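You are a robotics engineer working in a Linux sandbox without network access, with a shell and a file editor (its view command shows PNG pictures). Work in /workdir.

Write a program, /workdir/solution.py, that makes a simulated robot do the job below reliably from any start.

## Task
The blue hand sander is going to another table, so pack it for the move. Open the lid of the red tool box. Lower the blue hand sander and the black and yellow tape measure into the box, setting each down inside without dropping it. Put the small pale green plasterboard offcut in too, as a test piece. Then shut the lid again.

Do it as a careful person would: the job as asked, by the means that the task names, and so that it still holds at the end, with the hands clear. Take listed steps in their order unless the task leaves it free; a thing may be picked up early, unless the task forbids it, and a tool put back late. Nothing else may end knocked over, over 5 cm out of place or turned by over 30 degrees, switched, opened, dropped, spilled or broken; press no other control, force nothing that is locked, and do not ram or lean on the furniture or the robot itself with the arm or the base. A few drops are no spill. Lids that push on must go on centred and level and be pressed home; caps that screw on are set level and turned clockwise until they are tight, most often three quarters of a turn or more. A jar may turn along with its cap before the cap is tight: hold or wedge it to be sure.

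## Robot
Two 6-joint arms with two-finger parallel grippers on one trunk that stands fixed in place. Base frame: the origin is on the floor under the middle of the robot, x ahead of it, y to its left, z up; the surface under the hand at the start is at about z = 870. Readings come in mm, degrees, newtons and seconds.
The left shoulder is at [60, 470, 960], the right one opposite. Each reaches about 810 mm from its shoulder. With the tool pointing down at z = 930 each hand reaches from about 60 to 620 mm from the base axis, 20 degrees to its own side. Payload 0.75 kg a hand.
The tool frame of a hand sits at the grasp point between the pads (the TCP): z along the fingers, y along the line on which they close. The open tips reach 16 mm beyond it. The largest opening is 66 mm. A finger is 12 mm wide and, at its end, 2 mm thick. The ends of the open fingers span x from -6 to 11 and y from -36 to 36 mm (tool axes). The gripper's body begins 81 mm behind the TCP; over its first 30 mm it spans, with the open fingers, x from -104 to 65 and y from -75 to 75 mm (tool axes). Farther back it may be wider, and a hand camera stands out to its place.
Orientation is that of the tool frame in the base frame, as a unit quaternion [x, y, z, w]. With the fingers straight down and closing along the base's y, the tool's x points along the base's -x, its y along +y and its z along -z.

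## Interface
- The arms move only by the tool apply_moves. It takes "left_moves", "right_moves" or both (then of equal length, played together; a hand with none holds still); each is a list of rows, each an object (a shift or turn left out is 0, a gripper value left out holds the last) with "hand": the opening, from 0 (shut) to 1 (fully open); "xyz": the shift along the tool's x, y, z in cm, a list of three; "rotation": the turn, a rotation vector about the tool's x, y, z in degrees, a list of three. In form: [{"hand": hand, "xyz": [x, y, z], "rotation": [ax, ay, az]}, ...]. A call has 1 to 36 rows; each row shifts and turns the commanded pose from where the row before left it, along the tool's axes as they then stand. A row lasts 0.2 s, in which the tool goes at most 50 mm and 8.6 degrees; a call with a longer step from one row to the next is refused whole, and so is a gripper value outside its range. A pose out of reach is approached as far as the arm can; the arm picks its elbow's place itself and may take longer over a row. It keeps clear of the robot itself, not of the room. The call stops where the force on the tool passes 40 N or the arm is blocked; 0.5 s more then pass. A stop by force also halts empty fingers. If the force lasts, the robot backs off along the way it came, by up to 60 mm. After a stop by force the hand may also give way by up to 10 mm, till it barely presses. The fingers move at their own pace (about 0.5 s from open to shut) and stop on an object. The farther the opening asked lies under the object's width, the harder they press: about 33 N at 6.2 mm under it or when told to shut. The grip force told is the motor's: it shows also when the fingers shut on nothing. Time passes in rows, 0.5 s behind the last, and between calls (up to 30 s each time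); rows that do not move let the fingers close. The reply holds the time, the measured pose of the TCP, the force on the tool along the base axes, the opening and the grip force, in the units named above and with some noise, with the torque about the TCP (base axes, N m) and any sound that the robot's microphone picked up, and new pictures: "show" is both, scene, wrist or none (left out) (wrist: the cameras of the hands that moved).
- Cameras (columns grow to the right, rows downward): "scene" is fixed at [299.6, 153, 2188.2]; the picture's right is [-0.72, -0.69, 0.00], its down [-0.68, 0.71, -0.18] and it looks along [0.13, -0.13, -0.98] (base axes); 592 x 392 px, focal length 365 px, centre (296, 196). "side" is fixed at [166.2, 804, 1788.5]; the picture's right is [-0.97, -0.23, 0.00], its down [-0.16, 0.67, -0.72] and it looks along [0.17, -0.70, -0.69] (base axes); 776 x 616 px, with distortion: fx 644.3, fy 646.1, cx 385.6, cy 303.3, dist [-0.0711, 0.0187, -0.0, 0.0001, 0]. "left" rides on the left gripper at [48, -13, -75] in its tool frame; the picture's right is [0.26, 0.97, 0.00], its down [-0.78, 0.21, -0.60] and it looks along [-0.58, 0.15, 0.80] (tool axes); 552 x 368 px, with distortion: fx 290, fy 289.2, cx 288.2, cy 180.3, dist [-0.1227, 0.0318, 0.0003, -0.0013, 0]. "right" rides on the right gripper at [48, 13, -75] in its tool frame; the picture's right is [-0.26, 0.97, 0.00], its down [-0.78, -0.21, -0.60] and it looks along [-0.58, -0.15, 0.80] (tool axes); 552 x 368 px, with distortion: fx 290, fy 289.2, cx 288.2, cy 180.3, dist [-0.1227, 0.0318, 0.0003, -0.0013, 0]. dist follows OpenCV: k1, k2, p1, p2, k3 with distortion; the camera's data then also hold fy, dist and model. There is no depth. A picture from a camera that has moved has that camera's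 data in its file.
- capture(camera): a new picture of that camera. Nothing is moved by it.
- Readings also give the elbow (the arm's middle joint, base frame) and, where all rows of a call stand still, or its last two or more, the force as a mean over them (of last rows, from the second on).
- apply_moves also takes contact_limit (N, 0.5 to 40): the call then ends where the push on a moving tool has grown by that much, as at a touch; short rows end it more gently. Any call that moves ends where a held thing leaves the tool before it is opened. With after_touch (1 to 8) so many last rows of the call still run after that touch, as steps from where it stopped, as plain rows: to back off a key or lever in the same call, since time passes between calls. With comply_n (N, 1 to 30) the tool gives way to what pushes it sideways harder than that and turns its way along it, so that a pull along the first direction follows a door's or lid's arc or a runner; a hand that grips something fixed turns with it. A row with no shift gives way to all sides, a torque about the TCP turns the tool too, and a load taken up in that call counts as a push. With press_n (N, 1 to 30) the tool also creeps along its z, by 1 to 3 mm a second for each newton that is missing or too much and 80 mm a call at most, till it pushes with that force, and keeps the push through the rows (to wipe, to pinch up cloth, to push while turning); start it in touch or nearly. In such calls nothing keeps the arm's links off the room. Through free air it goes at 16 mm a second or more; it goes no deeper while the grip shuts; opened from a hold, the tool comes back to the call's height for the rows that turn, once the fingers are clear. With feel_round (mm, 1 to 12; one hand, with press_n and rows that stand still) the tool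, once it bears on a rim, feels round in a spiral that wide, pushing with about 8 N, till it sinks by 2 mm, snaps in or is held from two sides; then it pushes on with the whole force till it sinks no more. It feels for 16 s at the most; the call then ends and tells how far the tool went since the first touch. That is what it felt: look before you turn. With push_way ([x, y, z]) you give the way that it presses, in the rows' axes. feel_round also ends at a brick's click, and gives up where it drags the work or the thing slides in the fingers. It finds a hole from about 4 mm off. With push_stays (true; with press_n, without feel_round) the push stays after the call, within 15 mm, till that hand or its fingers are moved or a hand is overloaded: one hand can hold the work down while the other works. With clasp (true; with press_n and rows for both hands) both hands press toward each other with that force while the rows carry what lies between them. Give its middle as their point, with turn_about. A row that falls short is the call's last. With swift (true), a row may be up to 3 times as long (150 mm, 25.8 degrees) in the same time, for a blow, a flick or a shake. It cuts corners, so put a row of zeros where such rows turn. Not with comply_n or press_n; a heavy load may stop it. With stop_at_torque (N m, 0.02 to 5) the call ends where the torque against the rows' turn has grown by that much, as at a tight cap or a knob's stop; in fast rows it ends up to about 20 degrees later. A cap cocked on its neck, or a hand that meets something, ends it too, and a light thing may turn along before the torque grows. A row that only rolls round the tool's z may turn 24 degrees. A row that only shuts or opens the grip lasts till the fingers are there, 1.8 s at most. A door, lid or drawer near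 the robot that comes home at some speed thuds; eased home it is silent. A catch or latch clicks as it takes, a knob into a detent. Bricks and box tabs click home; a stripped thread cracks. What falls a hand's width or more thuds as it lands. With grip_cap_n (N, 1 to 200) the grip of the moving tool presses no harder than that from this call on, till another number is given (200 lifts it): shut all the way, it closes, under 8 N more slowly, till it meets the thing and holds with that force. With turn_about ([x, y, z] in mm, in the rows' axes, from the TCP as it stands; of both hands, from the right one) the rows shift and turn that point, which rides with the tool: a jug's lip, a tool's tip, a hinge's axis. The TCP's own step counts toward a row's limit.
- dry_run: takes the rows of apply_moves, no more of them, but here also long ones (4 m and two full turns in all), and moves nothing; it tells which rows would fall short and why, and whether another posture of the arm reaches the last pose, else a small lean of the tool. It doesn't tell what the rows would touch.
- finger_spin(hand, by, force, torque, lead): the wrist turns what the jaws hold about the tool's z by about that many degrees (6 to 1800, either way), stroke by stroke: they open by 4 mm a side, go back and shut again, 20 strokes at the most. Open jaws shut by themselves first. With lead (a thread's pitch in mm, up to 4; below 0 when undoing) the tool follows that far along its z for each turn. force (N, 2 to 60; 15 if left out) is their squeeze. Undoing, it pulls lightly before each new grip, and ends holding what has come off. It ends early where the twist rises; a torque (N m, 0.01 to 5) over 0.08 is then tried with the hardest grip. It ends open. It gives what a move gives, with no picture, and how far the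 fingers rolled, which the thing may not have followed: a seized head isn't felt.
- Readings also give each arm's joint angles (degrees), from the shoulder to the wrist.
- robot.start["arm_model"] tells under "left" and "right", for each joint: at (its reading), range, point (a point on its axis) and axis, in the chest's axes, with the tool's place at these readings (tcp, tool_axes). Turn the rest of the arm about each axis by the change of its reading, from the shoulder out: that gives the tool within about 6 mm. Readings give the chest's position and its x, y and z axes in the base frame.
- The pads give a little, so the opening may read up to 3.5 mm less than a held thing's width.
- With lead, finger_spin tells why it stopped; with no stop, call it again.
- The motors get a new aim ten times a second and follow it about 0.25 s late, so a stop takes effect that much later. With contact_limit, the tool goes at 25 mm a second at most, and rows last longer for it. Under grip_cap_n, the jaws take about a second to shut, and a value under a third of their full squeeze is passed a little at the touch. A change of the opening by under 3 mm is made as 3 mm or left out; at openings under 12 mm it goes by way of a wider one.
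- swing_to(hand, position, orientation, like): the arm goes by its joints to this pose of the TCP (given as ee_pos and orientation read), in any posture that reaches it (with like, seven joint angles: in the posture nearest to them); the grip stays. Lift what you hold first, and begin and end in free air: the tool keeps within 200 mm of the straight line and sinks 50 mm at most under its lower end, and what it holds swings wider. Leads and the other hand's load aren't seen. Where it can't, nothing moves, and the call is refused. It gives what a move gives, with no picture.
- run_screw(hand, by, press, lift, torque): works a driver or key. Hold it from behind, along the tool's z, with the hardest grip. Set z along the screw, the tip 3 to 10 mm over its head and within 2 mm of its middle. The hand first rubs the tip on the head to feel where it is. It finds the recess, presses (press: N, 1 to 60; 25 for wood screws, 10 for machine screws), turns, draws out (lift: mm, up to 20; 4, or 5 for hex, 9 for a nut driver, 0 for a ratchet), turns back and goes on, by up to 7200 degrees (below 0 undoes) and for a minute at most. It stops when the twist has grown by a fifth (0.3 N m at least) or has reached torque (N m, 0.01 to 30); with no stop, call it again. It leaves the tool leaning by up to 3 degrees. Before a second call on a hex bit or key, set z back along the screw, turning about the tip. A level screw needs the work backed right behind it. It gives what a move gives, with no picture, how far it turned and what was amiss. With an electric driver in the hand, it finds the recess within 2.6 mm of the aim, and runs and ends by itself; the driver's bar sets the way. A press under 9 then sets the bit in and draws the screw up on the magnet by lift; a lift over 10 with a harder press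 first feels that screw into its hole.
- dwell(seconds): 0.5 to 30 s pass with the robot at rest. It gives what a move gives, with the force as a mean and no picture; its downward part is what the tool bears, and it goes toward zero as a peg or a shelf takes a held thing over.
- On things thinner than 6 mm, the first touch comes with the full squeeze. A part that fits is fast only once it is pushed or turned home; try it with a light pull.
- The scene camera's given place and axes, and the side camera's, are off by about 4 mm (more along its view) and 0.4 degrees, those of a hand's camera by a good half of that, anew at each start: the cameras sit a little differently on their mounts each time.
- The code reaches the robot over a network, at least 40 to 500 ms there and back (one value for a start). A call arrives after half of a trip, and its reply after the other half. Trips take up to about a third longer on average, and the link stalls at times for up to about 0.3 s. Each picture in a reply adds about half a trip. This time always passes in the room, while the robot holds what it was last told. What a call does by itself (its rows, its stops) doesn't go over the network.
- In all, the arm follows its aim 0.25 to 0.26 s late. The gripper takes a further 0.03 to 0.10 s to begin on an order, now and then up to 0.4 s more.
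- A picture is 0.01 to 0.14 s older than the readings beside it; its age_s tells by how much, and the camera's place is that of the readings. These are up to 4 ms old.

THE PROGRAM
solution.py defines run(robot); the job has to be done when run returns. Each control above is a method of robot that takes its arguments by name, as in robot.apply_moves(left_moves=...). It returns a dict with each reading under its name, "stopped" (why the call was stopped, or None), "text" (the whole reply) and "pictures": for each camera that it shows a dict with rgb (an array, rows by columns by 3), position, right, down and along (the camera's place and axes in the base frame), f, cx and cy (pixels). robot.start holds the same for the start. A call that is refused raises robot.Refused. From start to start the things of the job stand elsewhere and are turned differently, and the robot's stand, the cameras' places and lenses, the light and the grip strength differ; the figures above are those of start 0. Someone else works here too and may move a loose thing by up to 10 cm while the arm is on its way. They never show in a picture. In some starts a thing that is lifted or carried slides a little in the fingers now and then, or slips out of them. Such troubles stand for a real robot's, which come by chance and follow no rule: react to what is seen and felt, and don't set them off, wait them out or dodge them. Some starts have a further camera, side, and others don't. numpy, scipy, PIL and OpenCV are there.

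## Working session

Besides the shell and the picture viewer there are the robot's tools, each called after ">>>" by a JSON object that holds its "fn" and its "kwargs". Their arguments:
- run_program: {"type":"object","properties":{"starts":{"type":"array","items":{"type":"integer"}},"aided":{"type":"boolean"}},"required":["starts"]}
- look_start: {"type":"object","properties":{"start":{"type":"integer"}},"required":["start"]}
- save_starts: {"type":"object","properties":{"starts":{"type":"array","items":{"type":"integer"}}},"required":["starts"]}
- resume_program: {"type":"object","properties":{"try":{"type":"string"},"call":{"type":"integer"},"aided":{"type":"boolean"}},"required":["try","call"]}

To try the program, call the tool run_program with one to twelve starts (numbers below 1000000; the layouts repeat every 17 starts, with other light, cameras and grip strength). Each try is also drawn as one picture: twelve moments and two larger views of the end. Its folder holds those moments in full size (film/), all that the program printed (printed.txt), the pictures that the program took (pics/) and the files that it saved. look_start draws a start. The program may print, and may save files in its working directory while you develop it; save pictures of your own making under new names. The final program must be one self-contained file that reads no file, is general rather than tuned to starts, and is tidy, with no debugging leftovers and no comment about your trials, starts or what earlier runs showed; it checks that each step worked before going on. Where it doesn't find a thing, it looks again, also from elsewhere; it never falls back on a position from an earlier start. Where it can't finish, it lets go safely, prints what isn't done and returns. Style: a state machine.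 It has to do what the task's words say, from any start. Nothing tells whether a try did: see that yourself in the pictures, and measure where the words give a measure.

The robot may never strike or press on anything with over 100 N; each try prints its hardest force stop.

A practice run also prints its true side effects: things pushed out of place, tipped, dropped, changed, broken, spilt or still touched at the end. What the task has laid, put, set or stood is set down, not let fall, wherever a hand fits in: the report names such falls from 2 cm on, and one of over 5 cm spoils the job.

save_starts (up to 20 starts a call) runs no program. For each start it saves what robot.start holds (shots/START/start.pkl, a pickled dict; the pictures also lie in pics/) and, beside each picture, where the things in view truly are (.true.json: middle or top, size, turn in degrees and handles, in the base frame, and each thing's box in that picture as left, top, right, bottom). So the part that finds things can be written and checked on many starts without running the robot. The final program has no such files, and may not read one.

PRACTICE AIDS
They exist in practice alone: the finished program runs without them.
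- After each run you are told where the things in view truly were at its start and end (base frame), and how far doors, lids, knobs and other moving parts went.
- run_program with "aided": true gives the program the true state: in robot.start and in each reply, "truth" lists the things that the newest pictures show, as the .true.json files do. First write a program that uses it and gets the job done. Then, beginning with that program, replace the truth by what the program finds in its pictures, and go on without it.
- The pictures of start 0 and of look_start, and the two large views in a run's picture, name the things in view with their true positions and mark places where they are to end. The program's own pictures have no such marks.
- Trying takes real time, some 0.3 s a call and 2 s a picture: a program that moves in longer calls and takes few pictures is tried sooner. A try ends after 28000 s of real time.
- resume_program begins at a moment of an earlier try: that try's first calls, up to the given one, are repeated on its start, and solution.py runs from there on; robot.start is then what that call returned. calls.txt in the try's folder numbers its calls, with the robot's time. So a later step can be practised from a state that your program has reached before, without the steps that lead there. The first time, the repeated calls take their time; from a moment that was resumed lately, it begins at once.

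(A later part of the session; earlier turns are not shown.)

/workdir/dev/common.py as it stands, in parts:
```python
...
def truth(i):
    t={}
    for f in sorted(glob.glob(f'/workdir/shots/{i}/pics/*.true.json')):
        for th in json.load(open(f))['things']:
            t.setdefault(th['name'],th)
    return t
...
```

```bash
cd /workdir && cat src/70_job.py; cat dev/trace.py
```

```text
# ---------------------------------------------------------------------------- the job

HANDOVER_ANGLE, PINCH_ANGLE, NEARLY_OPEN = 21.0, 52.0, 101.0
LID_GAP, LID_PINCH = 50.0, 7.0
MOST_SETBACKS, MOST_STEPS = 12, 120


def handle_grips(sign):
    """Ways to hold the carrying handle from one side, in the lid's frame."""
    return np.array([turned(aimed((-107, 30 * sign, 81), (0, -sign * math.sin(tilt), -math.cos(tilt)), sign * X),
                            spin(Y, -roll)) for tilt in np.radians((30, 40, 50)) for roll in (8, 16, 24)])


def under_lid(box, sign, angle, drop=16.0):
    """A level hand astride the lid's side wall, with one finger this far under its front edge."""
    edge = position(box.lid(angle) @ shift([-211, 196 * sign, 0]))
    return shift(edge - position(box.pose)) @ box.pose @ aimed((25, 0, -drop), X, Y)


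def swung(box, pose, angle):
    """A pose that is carried along as the lid turns by the angle."""
    return box.lid(angle) @ inverse(box.lid(0)) @ pose


def angle_about_hinge(box, pose):
    x, _, z = position(inverse(box.lid(0)) @ pose)
    return math.degrees(math.atan2(z, -x))


def steps(start, end, step):
    return np.linspace(start, end, math.ceil(abs(end - start) / step) + 1)[1:]


class Job:
    """The state machine. Each state does one step, checks it and returns the next state."""

    def __init__(self, robot):
        self.robot = robot
        self.arms = [Arm(robot, side) for side in SHOULDERS]
        self.things = things_to_pack()
        self.box, self.clutter = None, []
        self.lifter = self.helper = self.handle_grip = None
        self.lid_holders = set()
        self.arm = self.thing = self.grasp = self.spot = self.pull = None
        self.into_box = self.holding = False

    def run(self):
        state, setbacks = self.survey, 0
        for _ in range(MOST_STEPS):
            try:
                state = state()
            except (Setback, self.robot.Refused) as setback:
                print(f"{state.__name__}: {setback}")
                state, setbacks = self.recover, setbacks + 1
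            if state is None:
                return
            if setbacks > MOST_SETBACKS:
                break
        self.give_up()

    # ------------------------------------------------------------------ looking

    def fixed_view(self, camera):
        return View(self.robot.capture(camera=camera)["pictures"][camera], np.eye(4), FIXED_CAMERA_DOUBT)

    def views(self):
        """Ever more views: the fixed cameras, and then the hands from above the table."""
        yield from (self.fixed_view(camera) for camera in ("scene", "side") if camera in self.robot.start["pictures"])
        for x, y in ((380, 400), (380, 180), (330, 580)):
            for arm in self.arms:
                if self.box or y > 300:
                    spot = shift([x, y * arm.sign, TABLE + 300]) @ spin(Y, 150)
                    self.travel(arm, leaned(arm.shoulder, spot))
                    yield arm.view()
            yield self.fixed_view("scene")

    def find_box(self, view):
        fits = [self.box.fit(view, 15, 6)] if self.box else []
        if not fits or fits[0].quality < 0.7:
            fits += Box.fits(view, (0, Box.OPEN))
        best = max(fits, key=lambda fit: fit.quality, default=None)
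        if best is None or best.quality < 0.45:
            return False
        self.box = Box(on_table(position(best.box.pose), heading(best.box.pose[:3, 0])), best.box.angle)
        return True

    def find_thing(self, thing, view):
        seeds = thing.seeds(view)
        best = max((thing.fit(view, seed, 25) for seed in seeds), key=lambda fit: fit.quality, default=None)
        if best and best.quality > 0.55 and not self.box.covers(position(best.pose)):
            thing.pose, thing.packed = on_table(position(best.pose), heading(best.pose[:3, 0])), False
            return True
        inside = [seed for seed in seeds if self.box.angle > 60 and self.box.covers(position(seed))]
        if inside and not thing.packed:
            thing.pose, thing.packed = best.pose if best.quality > 0.4 else inside[0], True
        return thing.packed

    def find_clutter(self, view):
        """Notes other large red things, which stand tall."""
        self.clutter = []
        for points, area in view.blobs("red", 0.5, TABLE + 100):
            middle, size, yaw = cv2.minAreaRect(points[:, :2].astype(np.float32))
            pose = on_table(middle, yaw)
            if area > 5000 and middle[1] < 0 and length(position(pose) - position(self.box.pose)) > 300:
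                self.clutter.append((pose, (-size[0] / 2, -size[1] / 2, 0), (size[0] / 2, size[1] / 2, 160)))

    def view_of_lid(self, arm):
        self.travel(arm, overview(arm.shoulder, position(self.box.lid() @ shift([-107, 95 * arm.sign, 57])), 285))
        return arm.view()

    def box_as_seen(self, arm):
        """The box, shifted so that the lid's handle is where this hand sees it."""
        view = self.view_of_lid(arm)
        fit = max((Box(self.box.pose, self.box.angle + more).fit(view, 20, 3) for more in (-4, 0, 4)),
                  key=lambda fit: fit.matched)
        seen, expected = (position(box.lid(fit.box.angle) @ self.handle_grip) for box in (fit.box, self.box))
        if fit.quality < 0.35 or length(seen - expected) > 30:
            raise Setback("the lid is not where it was expected")
        return Box(shift(seen - expected) @ self.box.pose, fit.box.angle)

    def sight(self, arm, thing):
        """Corrects the thing's pose by the hand's camera; tells how far it was off."""
        view = arm.view()
        fit = max((thing.fit(view, thing.pose, distance) for distance in (8, 20)), key=lambda fit: fit.quality)
        if fit.quality < 0.5:
            raise Setback(f"the {thing.name} is not where it was expected")
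        middle = shift(thing.high[2] * 0.7 * Z)
        pose = shift(position(fit.pose @ middle)) @ spin(Z, heading(fit.pose[:3, 0])) @ inverse(middle)
        off = max(length(position(pose) - position(thing.pose)), length(rotation(inverse(pose) @ thing.pose)))
        thing.pose = pose
        return off

    # ------------------------------------------------------------------ planning

    def room(self, arm, without=None, angle=None):
        blocks = self.clutter + [(other.pose(), (-104, -75, -240), (65, 75, 16)) for other in self.arms if other is not arm]
        for thing in self.things:
            if thing is not without and thing.pose is not None:
                blocks += [(thing.pose, low, high) for low, high in thing.blocks]
        return Room(Box(self.box.pose, self.box.angle if angle is None else angle), blocks)

    def travel(self, arm, goal):
        """Takes the hand, with what it holds, to a pose by a free way."""
        loaded = self.holding and arm is self.arm
        load = placed(self.thing.corners(), inverse(self.grasp)) if loaded else None
        way = [goal]
        if self.box:
            way = free_way(arm.shoulder, self.room(arm, self.thing if loaded else None), arm.goal, goal, arm.gap, load)
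        if way is None:
            raise Setback(f"the {arm.side} arm has no free way")
        arm.bias = np.zeros(6)
        arm.move(*way, step=20 if loaded else 30)

    def park(self):
        for arm in self.arms:
            if length(position(arm.goal) - position(arm.home)) > 30:
                self.travel(arm, arm.home)

    def nearest_arm(self, thing):
        return min(self.arms, key=lambda arm: length(arm.shoulder - position(thing.pose)))

    def plan_placing(self, thing, into_box, grasp=None):
        """A grasp (if none is given) and a spot in the box or beside it, or None."""
        arm = self.nearest_arm(thing) if grasp is None else self.arm
        room, open_room = self.room(arm, thing), self.room(arm, thing, Box.OPEN)
        if into_box:
            room, spots = open_room, spots_in_box(open_room, thing, arm.sign)
        else:
            spots = spots_on_table(open_room, thing, arm.sign)
        grasps = (thing.grasps, rate_grasps(arm.shoulder, room, thing)) if grasp is None else (grasp[None], [0.0])
        return best_placing(arm.shoulder, room, thing, *grasps, *spots)

    def first_awkward(self, things):
        """Rehearses the packing; gives the first thing that can't go straight into the box."""
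        poses = [thing.pose for thing in things]
        awkward = None
        for thing in things:
            plan = self.plan_placing(thing, True)
            if plan is None:
                awkward = thing
                break
            thing.pose = plan[1]
        for thing, pose in zip(things, poses):
            thing.pose = pose
        return awkward

    def choose_move(self, thing, into_box):
        self.arm, self.thing, self.into_box, self.pull = self.nearest_arm(thing), thing, into_box, None
        self.grasp, self.spot = self.plan_placing(thing, into_box) or (None, None)
        if self.grasp is None and thing.flat and not into_box:
            self.grasp, self.pull = best_drag(self.arm.shoulder, self.room(self.arm, thing), thing) or (None, None)
        return self.grasp is not None

    def choose_lid_hands(self):
        def room_to_move(choice):
            arm, grip = choice
            return min(slack(arm.shoulder, self.box.lid(np.array([0, HANDOVER_ANGLE + 3])) @ grip).min(), 30) + (
                10 * (arm.side == "right"))

        choices = [(arm, grip) for arm in self.arms for grip in handle_grips(arm.sign)]
        self.lifter, self.handle_grip = max(choices, key=room_to_move)
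        self.helper = next(arm for arm in self.arms if arm is not self.lifter)

    # ------------------------------------------------------------------ states: finding out

    def survey(self):
        """Finds the box and the things."""
        self.park()
        box_found, missing = False, list(self.things)
        for view in self.views():
            if not box_found and self.find_box(view):
                box_found = True
                self.find_clutter(view)
            if box_found:
                missing = [thing for thing in missing if not self.find_thing(thing, view)]
                if not missing:
                    return self.decide if all(arm.calibrated for arm in self.arms) else self.calibrate
        raise Setback("not found: " + (", ".join(thing.name for thing in missing) if box_found else "the box"))

    def calibrate(self):
        """Each hand looks at the lid, to learn where it truly is."""
        for arm in self.arms:
            view, pose = self.view_of_lid(arm), arm.pose()
            seeds = [pose @ spin(Z, twist) @ inverse(pose) @ self.box.pose for twist in (-8, 0, 8)]
            fit = max((Box(seed, self.box.angle).fit(view, 30, 0.01) for seed in seeds), key=lambda fit: fit.matched)
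            true_pose = self.box.pose @ inverse(fit.box.pose) @ pose
            if fit.quality < 0.55 or length(position(true_pose) - position(pose)) > 35:
                raise Setback(f"the {arm.side} hand does not see the lid where it should be")
            arm.calibrate(true_pose)
            self.park()
        return self.decide

    def decide(self):
        """Chooses the next step of the job."""
        waiting = [thing for thing in self.things if not thing.packed]
        lid_open = self.box.angle > 85
        self.choose_lid_hands()
        if not waiting:
            return self.take_open_lid if lid_open else self.finish
        if lid_open and self.choose_move(waiting[0], True):
            return self.approach
        awkward = waiting[0] if lid_open else self.first_awkward(waiting)
        if awkward is None:
            return self.raise_lid
        neighbours = [thing for thing in waiting if self.nearest_arm(thing) is self.nearest_arm(awkward)]
        for thing in sorted(neighbours, key=lambda thing: thing is not awkward):
            if self.choose_move(thing, False):
                return self.approach
        return self.take_open_lid if lid_open else self.raise_lid

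    # ------------------------------------------------------------------ states: the lid

    def take_handle(self):
        arm = self.lifter
        box = self.box_as_seen(arm)
        grip = box.lid() @ self.handle_grip
        self.travel(arm, grip @ shift(-70 * Z))
        arm.move(grip @ shift(-40 * Z))
        arm.settle()
        arm.move(grip, step=10)
        arm.settle(4)
        arm.grip(0)
        if not 16 < arm.gap < 32:
            raise Setback("the hand missed the lid's handle")
        self.lid_holders.add(arm)
        return box

    def turn_by_handle(self, box, angle):
        """Turns the lid to an angle; gives the box with the angle that it has got to."""
        arm = self.lifter
        for _ in range(3):
            start, before = arm.goal, angle_about_hinge(box, arm.pose())
            arm.move(*swung(box, start, steps(0, angle - box.angle, 2)), step=8)
            box = Box(box.pose, box.angle + angle_about_hinge(box, arm.pose()) - before)
            if abs(box.angle - angle) < 2:
                break
        if arm.gap < 14:
            raise Setback("the handle slipped out of the hand")
        return box

    def leave_handle(self):
        self.lifter.grip(OPEN_GAP)
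        self.lid_holders.discard(self.lifter)
        self.lifter.move(self.lifter.goal @ shift(-70 * Z))
        self.travel(self.lifter, self.lifter.home)

    def leave_lid(self):
        self.lid_holders.discard(self.helper)
        self.helper.move(self.helper.goal @ shift(-85 * Z), step=12)

    def turn_by_side_wall(self, angle):
        """Pinches the lid's side wall and swings the lid to an angle, keeping the hand level."""
        arm, box = self.helper, self.box
        arm.grip(0, LID_PINCH)
        if not 1.5 < arm.gap < 12:
            raise Setback("the hand missed the lid's side wall")
        self.lid_holders.add(arm)
        pinch, level, start = arm.pose(), arm.goal, box.angle
        for _ in range(3):
            turns = steps(box.angle, angle, 3) - start
            ahead = position(arm.goal) - position(swung(box, pinch, box.angle - start))
            arm.move(*(shift(position(swung(box, pinch, turns)) + ahead - position(level)) @ level), step=11)
            box.angle = start + angle_about_hinge(box, arm.pose()) - angle_about_hinge(box, pinch)
            if abs(box.angle - angle) < 2.5:
                break
        if arm.gap < 1.5:
            raise Setback("the lid slipped out of the hand")
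        arm.grip(LID_GAP)

    def raise_lid(self):
        """One hand raises the lid a little by its handle; the other waits in front of it."""
        self.helper.grip(LID_GAP)
        self.travel(self.helper, under_lid(self.box, self.helper.sign, HANDOVER_ANGLE, 38) @ shift(-85 * Z))
        self.box.angle = self.turn_by_handle(self.take_handle(), HANDOVER_ANGLE).angle
        if self.box.angle < HANDOVER_ANGLE - 4:
            raise Setback("the lid did not come up")
        return self.prop_lid

    def prop_lid(self):
        """The other hand puts a finger under the lid's corner and takes its weight."""
        arm, box = self.helper, self.box
        inside = under_lid(box, arm.sign, box.angle, 38)
        arm.move(inside @ shift(-60 * Z))
        arm.settle()
        self.lid_holders.add(arm)
        arm.move(inside, step=10)
        arm.move(under_lid(box, arm.sign, box.angle), step=6)
        arm.settle(5)
        self.leave_handle()
        if not self.find_box(self.fixed_view("scene")) or self.box.angle < 10:
            raise Setback("the lid does not rest on the finger")
        return self.swing_open

    def swing_open(self):
        arm = self.helper
        arm.move(*(under_lid(self.box, arm.sign, angle) for angle in steps(HANDOVER_ANGLE, PINCH_ANGLE, 3)), step=12)
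        arm.settle(4)
        self.box.angle = PINCH_ANGLE
        self.turn_by_side_wall(NEARLY_OPEN)
        self.box.angle = Box.OPEN
        self.leave_lid()
        arm.grip(OPEN_GAP)
        return self.survey

    def take_open_lid(self):
        """One hand swings the lid most of the way down, and lets it rest on a finger."""
        arm, box = self.helper, self.box
        box.angle = Box.OPEN
        wall = position(box.lid() @ shift([-178, 196 * arm.sign, 10]))
        pinch = shift(wall - position(box.pose)) @ box.pose @ aimed((0, 0, 0), X, Y)
        arm.grip(LID_GAP)
        self.travel(arm, pinch @ shift(-100 * Z))
        arm.move(pinch @ shift(-50 * Z))
        arm.settle()
        arm.move(pinch, step=10)
        arm.settle(4)
        self.turn_by_side_wall(PINCH_ANGLE - 4)
        arm.move(*(under_lid(box, arm.sign, angle) for angle in steps(box.angle, HANDOVER_ANGLE, 3)), step=10)
        arm.settle(4)
        box.angle = HANDOVER_ANGLE
        return self.ease_shut

    def ease_shut(self):
        """The other hand takes the lid by its handle and eases it home."""
        arm, box = self.lifter, self.take_handle()
        self.helper.move(under_lid(self.box, self.helper.sign, box.angle, 36), step=8)
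        self.leave_lid()
        box = self.turn_by_handle(box, 4)
        for _ in range(8):
            before = angle_about_hinge(box, arm.pose())
            arm.move(swung(box, arm.goal, -1.5))
            moved = before - angle_about_hinge(box, arm.pose())
            box.angle -= moved
            if "click" in arm.report or (moved < 0.4 and box.angle < 2):
                break
        self.box.angle = 0
        self.leave_handle()
        self.helper.grip(OPEN_GAP)
        return self.survey

    # ------------------------------------------------------------------ states: the things

    def approach(self):
        """Brings the open hand over the thing, and looks till it is sure of the thing's place."""
        arm, thing = self.arm, self.thing
        for _ in range(4):
            tool = thing.pose @ self.grasp
            self.travel(arm, tool @ LOOK if self.pull is None else look_pose(position(thing.pose), tool))
            off = self.sight(arm, thing)
            if off < 8:
                return self.pick if self.pull is None else self.drag
            if off > 15 and not self.choose_move(thing, self.into_box):
                break
        raise Setback(f"the hand can't get at the {thing.name}")

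    def pick(self):
        arm, thing = self.arm, self.thing
        arm.move(thing.pose @ self.grasp @ shift([8, 0, -42]))
        arm.settle()
        if self.sight(arm, thing) > 12:
            raise Setback(f"the {thing.name} has moved")
        tool = thing.pose @ self.grasp
        arm.move(tool @ shift(-35 * Z))
        arm.settle(2)
        if thing.flat:
            if arm.land(tool, 18) > 8:
                raise Setback(f"a finger came down on the {thing.name}")
            arm.move(shift(4 * Z) @ arm.goal)
        else:
            arm.move(tool, step=8)
            arm.settle(4)
        arm.grip(0)
        if abs(arm.gap - thing.width + 1.5) > 6:
            raise Setback(f"the hand missed the {thing.name}")
        self.holding = True
        arm.move(*raised(arm.shoulder, arm.goal, range(10, LIFT_HEIGHT + 1, 10)), step=10)
        return self.carry

    def check_hold(self):
        if self.arm.gap < self.thing.width - 10:
            raise Setback(f"the {self.thing.name} slipped out of the hand")

    def carry(self):
        arm = self.arm
        self.check_hold()
        self.find_box(self.fixed_view("scene"))
        plan = self.plan_placing(self.thing, self.into_box, self.grasp)
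        self.spot = plan[1] if plan else self.spot
        way = way_in(arm.shoulder, self.spot @ self.grasp)
        self.travel(arm, way[0 if self.into_box else -3])
        self.check_hold()
        return self.set_down

    def set_down(self):
        arm, thing = self.arm, self.thing
        tool = self.spot @ self.grasp
        way = way_in(arm.shoulder, tool)
        for part in (way[:2], way[2:4], way[4:-1]) if self.into_box else (way[-2:-1],):
            arm.move(*part, step=10)
            if arm.lag() > 10:
                raise Setback(f"something is in the way of the {thing.name}")
            arm.settle(3, (1, 1, 0))
        if arm.land(tool) > 22:
            raise Setback(f"something is in the way of the {thing.name}")
        self.check_hold()
        arm.grip(thing.width + RELEASE_PLAY)
        self.holding, thing.pose, thing.packed = False, self.spot, self.into_box
        arm.move(*way_out(arm.shoulder, tool)[:None if self.into_box else 3], step=12)
        arm.grip(OPEN_GAP)
        return self.survey

    def drag(self):
        """Draws a flat thing that lies too far off for a grasp nearer with the fingertips."""
        arm, tool = self.arm, self.thing.pose @ self.grasp
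        arm.grip(DRAG_GAP)
        arm.move(*raised(arm.shoulder, tool, (40,)))
        arm.settle()
        arm.land(tool)
        arm.move(shift(5 * Z) @ arm.goal)
        arm.move(shift(self.pull) @ arm.goal, step=7)
        arm.move(*raised(arm.shoulder, shift(-0.1 * self.pull) @ arm.goal, (30, 60)))
        arm.grip(OPEN_GAP)
        return self.survey

    # ------------------------------------------------------------------ states: the end

    def recover(self):
        raise SystemExit

    def finish(self):
        if self.box.angle > 5:
            raise Setback("the lid is not shut")
        print("done: the sander, the tape measure and the offcut are in the box, and its lid is shut")

    def give_up(self):
        pass


def run(robot):
    Job(robot).run()


# ==== DEV ONLY ====
import pickle, traceback, functools
np.set_printoptions(suppress=True,linewidth=200,precision=1)
_LOG=[]; _STATE={'n':0}
class _Robot:
    def __init__(s,r): s._r=r; s.start=r.start; s.Refused=r.Refused
    def __getattr__(s,n):
        f=getattr(s._r,n)
        def g(**k):
            r=f(**k); _STATE['n']+=1; _STATE['t']=r.get('clock',_STATE.get('t',0)); _STATE['last']=r
            _LOG.append((n,k,r)); return r
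        return g
def _wrap(cls,name,after):
    f=getattr(cls,name)
    @functools.wraps(f)
    def g(s,*a,**k):
        try: r=f(s,*a,**k)
        except BaseException as e:
            after(s,e,*a,**k); raise
        after(s,r,*a,**k); return r
    setattr(cls,name,g)
def _sent(a,r,rows,**k):
    rep=_STATE['last']; import sys
    fr=sys._getframe(2); names=[]
    while fr and len(names)<3:
        if fr.f_code.co_name not in('g','move','send'): names.append(fr.f_code.co_name)
        fr=fr.f_back
    heard=[l for l in a.report.split('\n') if l.startswith('heard')]
    print(f"   #{_STATE['n']} t{_STATE['t']:.0f} {a.side[0]} {'<'.join(n for n in names[:2] if n!='run')} n{len(rows)} p{position(a.pose()).round()} e{position(a.pose())-position(a.goal)} r{length(rotation(a.goal@inverse(a.pose()))):.1f} lag{a.lag():.1f} g{a.gap} F{np.round(rep[a.side+'_wrist_force']).astype(int)}",*heard)
_wrap(Arm,'send',_sent)
_wrap(Arm,'calibrate',lambda a,r,T: print('  calibrated',a.side,a.shoulder-SHOULDERS[a.side],a.joint_errors,_STATE.get('q')))
def _p(T): return f"{position(T).round()} {heading(T[:3,0]):.1f}"
_wrap(Job,'find_box',lambda j,r,v: print(f"  #{_STATE['n']} box",r,j.box and _p(j.box.pose),j.box and round(j.box.angle,1),_STATE.get('q')))
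_wrap(Job,'find_thing',lambda j,r,t,v: print('  ',t.name,r,t.pose is not None and _p(t.pose),t.packed))
_wrap(Job,'sight',lambda j,r,a,t: print(f"  #{_STATE['n']} sight",r,_p(t.pose),_STATE.get('q')))
_wrap(Job,'box_as_seen',lambda j,r,a: print(f"  #{_STATE['n']} seen",r if isinstance(r,BaseException) else (_p(r.pose),round(r.angle,1)),_STATE.get('q')))
_VIEWS={}
def _fitted(f,r,view,model,*a):
    import sys
    key=getattr(sys._getframe(2).f_locals.get('self'),'name','box')
    d=_VIEWS.setdefault(id(view),(_STATE['n'],view,{}))[2]
    if key not in d or f.matched>d[key].matched: d[key]=f
    _STATE['q']=f'q{d[key].quality:.2f} m{d[key].matched:.0f} x{d[key].x}'
_wrap(Fit,'__init__',_fitted)
def _dump():
    for n,view,d in _VIEWS.values():
        im=view.rgb.astype(np.uint8); im[view.hidden>0]//=2
        for f in d.values():
            if f.quality>0:
                for (u,v),s,m in zip(*f.marks): cv2.circle(im,(int(round(u)),int(round(v))),1 if view.hidden.any() else 0,(0,255,0) if s>.5 and abs(m)<1.3 else (255,0,255),-1)
        cv2.imwrite(f'fit{n:03d}.png',im[:,:,::-1])
def _mv(j,r,t,ib):
    if r is not True: print('  no move for',t.name,ib); return
    T=t.pose@j.grasp
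    print('  move',t.name,ib,'tilt',round(float(np.degrees(np.arccos(np.clip(-T[2,2],-1,1))))),'joints',joints_of(j.arm.shoulder,T).round(),'pull' if j.pull is not None else 'spot',j.pull if j.pull is not None else _p((inverse(j.box.pose) if ib else np.eye(4))@j.spot))
_wrap(Job,'choose_move',_mv)
def _announce(name):
    f=getattr(Job,name)
    @functools.wraps(f)
    def g(s):
        print(f"== {name} #{_STATE['n']}"); _LOG.append(('state',name,None))
        if name in _HOOKS: _HOOKS[name](s)
        return f(s)
    setattr(Job,name,g)
_HOOKS={}
for _n in 'survey calibrate decide raise_lid prop_lid swing_open take_open_lid ease_shut approach pick carry set_down drag recover finish give_up'.split(): _announce(_n)
def run(robot):
    try: Job(_Robot(robot)).run()
    except SystemExit: print('EXIT')
    except Exception: traceback.print_exc(file=__import__('sys').stdout)
    finally: _dump(); pickle.dump((robot.start,_LOG),open('log.pkl','wb'))
```

```bash
cd /workdir && ls runs runs/009* && cat dev/lib.py dev/p1.py dev/x1.py dev/show.py && cat runs/009*/*/printed.txt 2>/dev/null | cut -c1-170 | tail -75
```

```text
runs:
002_start4
003_start4
004_start4
005_start2
005_start4
005_start7
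006_start3
007_start0
008_start0
009_start0

runs/009_start0:
calls.txt
film
film.png
fit001.png
fit003.png
fit006.png
fit012.png
fit027.png
fit038.png
fit090.png
log.pkl
pics
printed.txt
solution.py
import sys,glob; sys.path.insert(0,'/workdir/dev')
from common import *
for _f in sorted(glob.glob('/workdir/src/*.py')): exec(compile(open(_f).read(),_f,'exec'))
np.set_printoptions(suppress=True,linewidth=200,precision=2)
def draw(view,fit,sc=1):
    im=cv2.resize(view.rgb.astype(np.uint8),None,fx=sc,fy=sc,interpolation=cv2.INTER_CUBIC)
    if fit is not None and fit.quality>0:
        for (u,v),s,m in zip(*fit.marks):
            cv2.circle(im,(int((u+.5)*sc),int((v+.5)*sc)),1 if sc>1 else 0,(0,255,0) if s>.5 and abs(m)<1 else (255,0,255),-1)
    return im
def wire(im,view,parts,sc=1,col=(0,255,255)):
    for pts,_ in parts:
        w=view.outline(pts,3)[0]
        for u,v in view.pixels(view.local(w@pts)): cv2.circle(im,(int((u+.5)*sc),int((v+.5)*sc)),0,col,-1)
    return im
def joint(views,model,shape,sdoubt,guesses,doubt,reach,spacing=3,rounds=3):
    shape=np.array(shape,float); ns=len(shape)
    for it in range(rounds):
        H=np.zeros((ns,ns)); g=np.zeros(ns); fits=[]
        for k,v in enumerate(views):
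            f=Fit(v,lambda x:model(k,x[:ns],x[ns:]),np.r_[shape,guesses[k]],np.r_[sdoubt,doubt],reach,spacing); fits.append(f)
            if f.quality<0.3: continue
            I=np.linalg.inv(np.linalg.inv(f.certainty)[:ns,:ns]); g+=I@(f.x[:ns]-shape); H+=I-np.diag(np.array(sdoubt,float)**-2)
        shape=shape+np.linalg.solve(H+np.diag(np.array(sdoubt,float)**-2),g)
        print(shape,np.round(np.mean([f.quality for f in fits]),3))
    return shape,fits
def handpose(r,side):
    T=shift(np.array(r[side+'_ee_pos'])); T[:3,:3]=Rotation.from_quat(r[side+'_orientation']).as_matrix(); return T
def truebox(t):
    l=t["fitter's tool box lid"]; v=np.array(l['pivot'])-np.array(l['handles'][0]); a1=np.arctan2(v[1],v[0])
    a2=np.arctan2(-l['axis'][0],l['axis'][1]); a=(a1+a2)/2
    c=(np.array(l['pivot'])+np.array(l['handles'][0]))/2
    return shift([c[0],c[1],870.])@spin(Z,np.degrees(a))
def truepose(t):
    return shift([*t['centre'][:2],t['foot_top_z'][0]])@spin(Z,t['yaw'])
from lib import *
import time
def blocks(things,skip): return [(t.pose,t.low,t.high) for t in things if t is not skip]
def desc(sh,T): 
    return f"tilt{np.degrees(np.arccos(-T[2,2])):3.0f} q7{joints_of(sh,T)[5]:5.0f} sl{slack(sh,T):3.0f}"
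for i in range(17):
    tr=truth(i); box=Box(truebox(tr),105); things=things_to_pack()
    for t in things: t.pose=truepose(tr[t.name])
    print('layout',i)
    for k,t in enumerate(things):
        t0=time.time()
        sh=SHOULDERS['left' if k==0 else 'right']; room=Room(box,blocks(things,t))
        gr=rate_grasps(sh,room,t)
        r=best_placing(sh,room,t,t.grasps,gr,*spots_in_box(room,t,k==2))
        if r is None:
            print('  ',t.name,'NO PLAN',np.isfinite(gr).sum(),f'{time.time()-t0:.1f}s'); continue
        g,spot=r; T=spot@g; P=t.pose@g
        m=min(room.margin(sh,T,t.width+RELEASE_PLAY),room.margin(sh,way_in(sh,T),t.width,placed(t.corners(),inverse(g))).min(),room.margin(sh,way_out(sh,T),t.width+RELEASE_PLAY).min())
        L=inverse(box.pose)@spot; e=way_in(sh,T)[0]
        print('  ',t.name[:6],'pick',desc(sh,P),f'm{room.margin(sh,P,66):3.0f}','| place',position(L)[:2].round(),f'{heading(L[:3,0]):4.0f}',desc(sh,T),f'm{m:3.0f} load{room.distance(placed(t.corners(),spot)).min():3.0f} lean{length(rotation(inverse(T)@e)):3.0f} {time.time()-t0:.1f}s')
        t.pose=spot
def _explore(j):
    if j.box.angle<85: return
    for arm in j.arms:
        for l,h,yaw in ((120,150,90),(60,130,45)):
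            T=j.box.pose@shift([-10,arm.sign*l,Box.RIM+h-60])@spin(Z,-arm.sign*yaw)@spin(Y,170)
            j.travel(arm,leaned(arm.shoulder,T)); arm.view()
        T=j.box.pose@shift([0,arm.sign*60,Box.FLOOR+16])@spin(Z,-arm.sign*70)@spin(Y,165)
        w=way_in(arm.shoulder,T); j.travel(arm,w[0]); arm.settle(); arm.move(*w[:-1],step=10); arm.view()
        print('floor',arm.land(T,25)); j.fixed_view('side'); arm.view()
        arm.move(*w[::-1]); j.park()
    for t in j.things: t.packed=True
    j.find_thing=lambda t,v: True
_HOOKS['decide']=_explore
Job.first_awkward=lambda s,t: None
import sys; sys.path.insert(0,'/workdir/dev')
from common import *
# usage: show.py out cols scale files...
out,cols,sc=sys.argv[1],int(sys.argv[2]),float(sys.argv[3])
fs=sys.argv[4:]
sheet([cv2.resize(imr(f),None,fx=sc,fy=sc,interpolation=cv2.INTER_CUBIC if sc>1 else cv2.INTER_AREA) for f in fs],cols,f'/workdir/view/{out}.png',[f.replace('runs/','').replace('/pics','').replace('.png','') for f in fs])
```

```bash
cd /workdir && cat runs/009_start0/printed.txt | cut -c1-175 | awk 'NR<=48 || NR>=88'; ls runs/009_start0/pics | head -40; cat dev/common.py
```

```text
== survey #0
  #1 box True [465. -29. 870.] -18.7 0.7 q0.96 m119 x[ 2.6 -0.3 -0.1  0.   0.  -0.   0.7]
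   hand sander True [462. 323. 870.] -106.4 False
   tape measure True [ 443. -440.  870.] 63.9 False
   plasterboard offcut True [ 659. -450.  870.] -28.1 False
== calibrate #1
   #2 t5 l travel<view_of_lid n17 p[ 392.  159. 1187.] e[-0.7  0.7 -1.6] r0.9 lag-1.6 g66.0 F[-12  12 -13]
  calibrated left [ -2.4 -13.    6.7] [0.  0.  0.  1.9 0.8 1.8] q0.72 m144 x[12.3 -7.6  4.7 -4.2  2.8  8.3  0. ]
   #4 t9 l travel<park n18 p[ 306.  468. 1155.] e[ 5.8 -1.5 -3.3] r0.5 lag-3.4 g66.0 F[12  0  8]
   #5 t13 r travel<view_of_lid n17 p[ 340. -207. 1201.] e[-2.6 -1.8 -1.3] r0.8 lag-1.3 g66.0 F[-11 -11 -16]
  calibrated right [-11.2  -1.9  -2.2] [ 0.   0.  -0.  -1.6 -2.2 -0.7] q0.81 m175 x[ 3.8 -8.7 -4.5  0.9  3.9 -7.8  0. ]
   #7 t18 r travel<park n17 p[ 306. -468. 1154.] e[ 5.6  2.  -4.7] r0.5 lag-4.6 g66.0 F[13  1  9]
== decide #7
== raise_lid #7
   #8 t19 l grip<raise_lid n2 p[ 303.  469. 1154.] e[ 2.8 -0.8 -4.1] r0.7 lag-4.2 g49.9 F[9 1 6]
   #9 t27 l travel<raise_lid n36 p[ 394.  395. 1094.] e[  8.6 190.1  62.5] r48.2 lag60.6 g49.9 F[ 0 -1  6]
   #10 t31 l travel<raise_lid n17 p[ 384.  207. 1032.] e[-1.9  2.2  0.4] r0.6 lag0.4 g49.9 F[-9  8  2]
   #11 t35 r travel<view_of_lid n16 p[ 340. -206. 1202.] e[-1.5 -1.4 -0.8] r0.9 lag-0.7 g66.0 F[-13 -11 -15]
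  #12 seen ('[467. -29. 872.] -18.7', np.float64(-0.4)) q0.81 m178 x[-1.9  1.3  1.9  0.4  1.2 -0.1  2.9]
   #13 t39 r travel<take_handle n12 p[ 431. -101. 1106.] e[  2.8   2.9 -13.6] r2.1 lag-13.5 g66.0 F[13 11  6]
   #14 t40 r take_handle<raise_lid n2 p[ 440.  -88. 1096.] e[-0.7 -4.4 -4.7] r1.3 lag-4.7 g66.0 F[-13 -10  -5]
   #15 t41 r settle<take_handle n1 p[ 441.  -83. 1100.] e[ 0.4  0.3 -0.6] r0.3 lag-4.8 g66.0 F[-13 -11  -4]
   #16 t42 r take_handle<raise_lid n4 p[ 454.  -58. 1075.] e[-2.6 -0.6 -1.2] r0.3 lag-5.4 g66.0 F[-13 -13  -5]
   #17 t44 r grip<take_handle n2 p[ 454.  -55. 1074.] e[-3.3  2.  -2.4] r0.5 lag-6.6 g22.0 F[-12  -8  -1]
   #18 t49 r turn_by_handle<raise_lid n22 p[ 490.  -64. 1104.] e[-2.3  5.2 -5.4] r0.8 lag-9.6 g22.0 F[-25 -15 -13]
== prop_lid #18
   #19 t50 l prop_lid n2 p[ 406.  200. 1028.] e[-2.5  2.9 -1. ] r0.7 lag-1.0 g49.9 F[-8  7  3]
   #20 t51 l settle<prop_lid n1 p[ 409.  196. 1029.] e[ 0.9 -0.9  0.4] r0.4 lag-0.5 g49.9 F[-8  7  1]
   #21 t53 l prop_lid n7 p[ 466.  177. 1029.] e[ 1.1 -1.1  0.2] r0.2 lag-0.7 g49.9 F[-10   7   3]
   #22 t54 l prop_lid n4 p[ 469.  175. 1035.] e[  3.5  -3.1 -16. ] r1.8 lag-16.8 g49.9 F[  0  -1 -11]
   #23 t55 l settle<prop_lid n1 p[ 466.  176. 1053.] e[ 0.9 -2.6  2.1] r0.5 lag-13.2 g49.9 F[ 4 -6 -8]
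   #24 t57 r grip<leave_handle n2 p[ 490.  -64. 1105.] e[-1.6  5.1 -5.1] r0.7 lag-9.3 g66.0 F[-3 -1 -1]
   #25 t59 r leave_handle<prop_lid n4 p[ 484. -112. 1140.] e[  6.    9.1 -15.1] r1.0 lag-19.2 g66.0 F[19 12  7]
   #26 t64 r travel<leave_handle n24 p[ 307. -466. 1156.] e[ 7.1  4.1 -2.5] r0.8 lag-2.4 g66.0 F[14  2  9]
  #27 box True [470. -26. 870.] -18.0 18.9 q0.81 m99 x[ 4.9  2.9 -0.   0.   0.   0.7 -1.2]
== swing_open #27
   #28 t68 l swing_open n12 p[ 530.  158. 1154.] e[-2.9 -2.2  9.8] r1.1 lag-5.5 g49.9 F[-12   9  -5]
   #29 t69 l settle<swing_open n1 p[ 532.  158. 1153.] e[-0.6 -1.9  9. ] r1.2 lag2.5 g49.9 F[-3  0  4]
   #30 t70 l settle<swing_open n1 p[ 533.  160. 1146.] e[ 0.7 -0.2  1.5] r0.2 lag3.1 g50.2 F[-1  0  3]
   #31 t74 l grip<turn_by_side_wall n2 p[ 535.  162. 1142.] e[ 2.4  1.6 -2.2] r1.1 lag-0.6 g5.1 F[-2  1  2]
   #32 t78 l turn_by_side_wall<swing_open n17 p[ 676.  119. 1162.] e[ 3.9  4.2 -9.4] r1.4 lag-7.8 g5.1 F[-16   9   0]
   #33 t80 l grip<turn_by_side_wall n2 p[ 676.  116. 1163.] e[ 3.9  1.9 -8.6] r1.0 lag-7.0 g49.9 F[-7  2  0]
   #34 t82 l leave_lid<swing_open n8 p[ 601.  137. 1148.] e[  9.7  -3.4 -23. ] r2.3 lag-21.4 g49.9 F[ 16 -10  -1]
   #35 t84 l grip<swing_open n2 p[ 601.  138. 1147.] e[  9.3  -3.  -23.9] r2.5 lag-22.3 g66.0 F[11 -8 -3]
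== survey #35
   #36 t92 l travel<park n36 p[ 353.  494. 1147.] e[ 52.7  24.3 -11.2] r19.9 lag-12.5 g66.0 F[12 -1  7]
   #37 t93 l travel<park n5 p[ 305.  468. 1157.] e[ 5.1 -2.  -1.2] r0.3 lag-1.2 g66.0 F[13 -1  8]
  #38 box True [470. -25. 870.] -17.9 104.9 q0.70 m98 x[ 0.5  0.9 -0.1  0.  -0.   0.1 -0.1]
   #81 t162 l take_open_lid n3 p[ 634.  124. 1159.] e[-4.3 -3.  -4.3] r0.5 lag-4.4 g49.9 F[-15   8  -2]
   #82 t162 l settle<take_open_lid n1 p[ 639.  127. 1163.] e[ 0.9  0.5 -0. ] r0.5 lag-3.9 g49.9 F[-16   9  -1]
   #83 t164 l take_open_lid n5 p[ 687.  111. 1163.] e[ 1.  -0.5 -0.7] r0.2 lag-4.6 g49.9 F[-16   8   1]
   #84 t168 l grip<turn_by_side_wall n2 p[ 689.  113. 1162.] e[ 3.4  1.3 -1.2] r0.4 lag-5.0 g5.1 F[-11   8   2]
   #85 t172 l turn_by_side_wall<take_open_lid n19 p[ 533.  160. 1135.] e[ 7.  -2.7 -1.3] r0.9 lag-5.2 g4.8 F[11 -8  4]
   #86 t174 l grip<turn_by_side_wall n2 p[ 532.  162. 1132.] e[ 6.2 -1.5 -4.1] r0.5 lag-8.0 g49.7 F[ 7 -5  0]
   #87 t179 l take_open_lid n20 p[ 475.  182. 1056.] e[6.2 0.5 2.9] r0.8 lag-1.0 g49.9 F[ 4 -3  4]
   #88 t180 l settle<take_open_lid n1 p[ 471.  184. 1053.] e[ 2.3  1.9 -0.2] r0.3 lag-1.5 g49.7 F[ 4 -2  4]
== ease_shut #88
   #89 t183 r travel<view_of_lid n15 p[ 354. -219. 1220.] e[-4.6 -5.  -1.4] r0.8 lag-1.3 g66.0 F[-12 -10 -15]
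  #90 seen ('[461. -24. 869.] -17.9', np.float64(21.1)) q0.74 m148 x[-1.8 -1.4 -1.9 -0.3 -2.2  2.  -3.9]
   #91 t186 r travel<take_handle n10 p[ 470. -117. 1154.] e[-2.9 -0.5  1.9] r0.9 lag1.8 g66.0 F[1 1 6]
   #92 t187 r take_handle<ease_shut n2 p[ 478.  -94. 1129.] e[-1.1 -0.5 -3.8] r1.2 lag-3.8 g66.0 F[-19 -11  -9]
   #93 t188 r settle<take_handle n1 p[ 481.  -92. 1131.] e[ 2.2  1.4 -1.8] r0.6 lag-5.3 g66.0 F[2 1 4]
   #94 t189 r settle<take_handle n1 p[ 480.  -92. 1131.] e[ 1.1  1.8 -1.6] r0.1 lag-6.7 g66.0 F[6 5 4]
   #95 t190 r settle<take_handle n1 p[ 478.  -92. 1130.] e[-0.7  1.6 -2.4] r0.7 lag-8.9 g66.0 F[ 0  1 -1]
   #96 t191 r settle<take_handle n1 p[ 479.  -94. 1131.] e[ 0.3  0.2 -2.1] r0.6 lag-10.6 g66.0 F[11  7  6]
   #97 t192 r take_handle<ease_shut n4 p[ 484.  -70. 1111.] e[-2.3 -5.8  3.8] r0.6 lag-4.8 g66.0 F[-19 -14  -9]
   #98 t193 r settle<take_handle n1 p[ 486.  -64. 1109.] e[-0.2 -0.2  1.4] r0.3 lag-3.8 g66.0 F[-18 -12  -8]
   #99 t194 r grip<take_handle n2 p[ 485.  -61. 1114.] e[-0.7  3.   6.7] r0.9 lag1.4 g0.0 F[-1 -1  4]
ease_shut: the hand missed the lid's handle
== recover #99
EXIT
000_left.json
000_left.png
000_right.json
000_right.png
000_scene.json
000_scene.png
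000_side.json
000_side.png
001_scene.json
001_scene.png
003_left.json
003_left.png
007_right.json
007_right.png
016_right.json
016_right.png
035_scene.json
035_scene.png
050_scene.json
050_scene.png
052_left.json
052_left.png
055_left.json
055_left.png
060_left.json
060_left.png
066_side.json
066_side.png
067_left.json
067_left.png
072_right.json
072_right.png
075_right.json
075_right.png
078_right.json
078_right.png
093_side.json
093_side.png
094_right.json
094_right.png
import pickle, json, numpy as np, cv2, glob, os
def load(i):
    s=pickle.load(open(f'/workdir/shots/{i}/start.pkl','rb'))
    return s
def truth(i):
    t={}
    for f in sorted(glob.glob(f'/workdir/shots/{i}/pics/*.true.json')):
        for th in json.load(open(f))['things']:
            t.setdefault(th['name'],th)
    return t
def sheet(ims, cols, path, labels=None):
    h=max(i.shape[0] for i in ims); w=max(i.shape[1] for i in ims)
    rows=(len(ims)+cols-1)//cols
    o=np.zeros((rows*h,cols*w,3),np.uint8)
    for k,i in enumerate(ims):
        r,c=divmod(k,cols)
        o[r*h:r*h+i.shape[0],c*w:c*w+i.shape[1]]=i
        if labels is not None: cv2.putText(o,str(labels[k]),(c*w+4,r*h+16),0,0.55,(255,255,0),2)
    cv2.imwrite(path,o[:,:,::-1])
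def imr(p): return cv2.imread(p)[:,:,::-1]
def project(pic,P,R=None,t=None):
    P=np.atleast_2d(np.asarray(P,float))
    M=np.array([pic['right'],pic['down'],pic['along']]) if R is None else R.T
    c=(P-(np.array(pic['position']) if t is None else t))@M.T
    x,y=c[:,0]/c[:,2],c[:,1]/c[:,2]
    d=pic.get('dist')
    if d is not None:
        r2=x*x+y*y; k=1+d[0]*r2+d[1]*r2*r2
        x,y=x*k+2*d[2]*x*y+d[3]*(r2+2*x*x), y*k+d[2]*(r2+2*y*y)+2*d[3]*x*y
    return np.column_stack([pic['cx']+pic['f']*x,pic['cy']+pic.get('fy',pic['f'])*y])
```

```bash
cd /workdir && ls runs/009_start0/film && python3 dev/show.py a 2 1.6 runs/009_start0/pics/094_right.png runs/009_start0/pics/016_right.png runs/009_start0/fit090.png runs/009_start0/pics/003_left.png && python3 -c "
import sys; sys.path.insert(0,'dev')
from common import *
t=truth(0)
for k,v in t.items(): print(k,{a:b for a,b in v.items() if a!='box'})
"
```

```text
00_0s.png
01_18s.png
02_35s.png
03_54s.png
04_65s.png
05_84s.png
06_93s.png
07_109s.png
08_126s.png
09_150s.png
10_168s.png
11_194s.png
fitter's tool box lid {'name': "fitter's tool box lid", 'centre': [464.0, -23.0, 1037.0], 'handles': [[364.0, 11.0, 1000.0]], 'moves': 'turns', 'axis': [0.32, 0.95, 0.0], 'pivot': [565.0, -57.0, 994.0], 'now': -0.0, 'shut_open': [0.0, 105.0]}
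hand sander {'name': 'hand sander', 'centre': [462.0, 330.0, 911.0], 'size': [171.0, 80.0, 83.0], 'yaw': -107.0, 'tilt': 0, 'foot_top_z': [870.0, 953.0], 'handles': [[470.0, 357.0, 938.0]]}
fitter's tool box {'name': "fitter's tool box", 'centre': [465.0, -23.0, 931.0], 'size': [400.0, 208.0, 123.0], 'yaw': -109.0, 'tilt': 0, 'foot_top_z': [870.0, 993.0]}
tape measure {'name': 'tape measure', 'centre': [443.0, -432.0, 903.0], 'size': [72.0, 32.0, 67.0], 'yaw': -113.0, 'tilt': 1, 'foot_top_z': [870.0, 937.0]}
plasterboard offcut {'name': 'plasterboard offcut', 'centre': [655.0, -442.0, 880.0], 'size': [70.0, 50.0, 12.0], 'yaw': -29.0, 'tilt': 0, 'foot_top_z': [874.0, 886.0]}
steel pipe {'name': 'steel pipe', 'centre': [577.0, 522.0, 902.0], 'size': [58.0, 446.0, 64.0], 'yaw': -90.0, 'tilt': 0, 'foot_top_z': [870.0, 934.0]}
```

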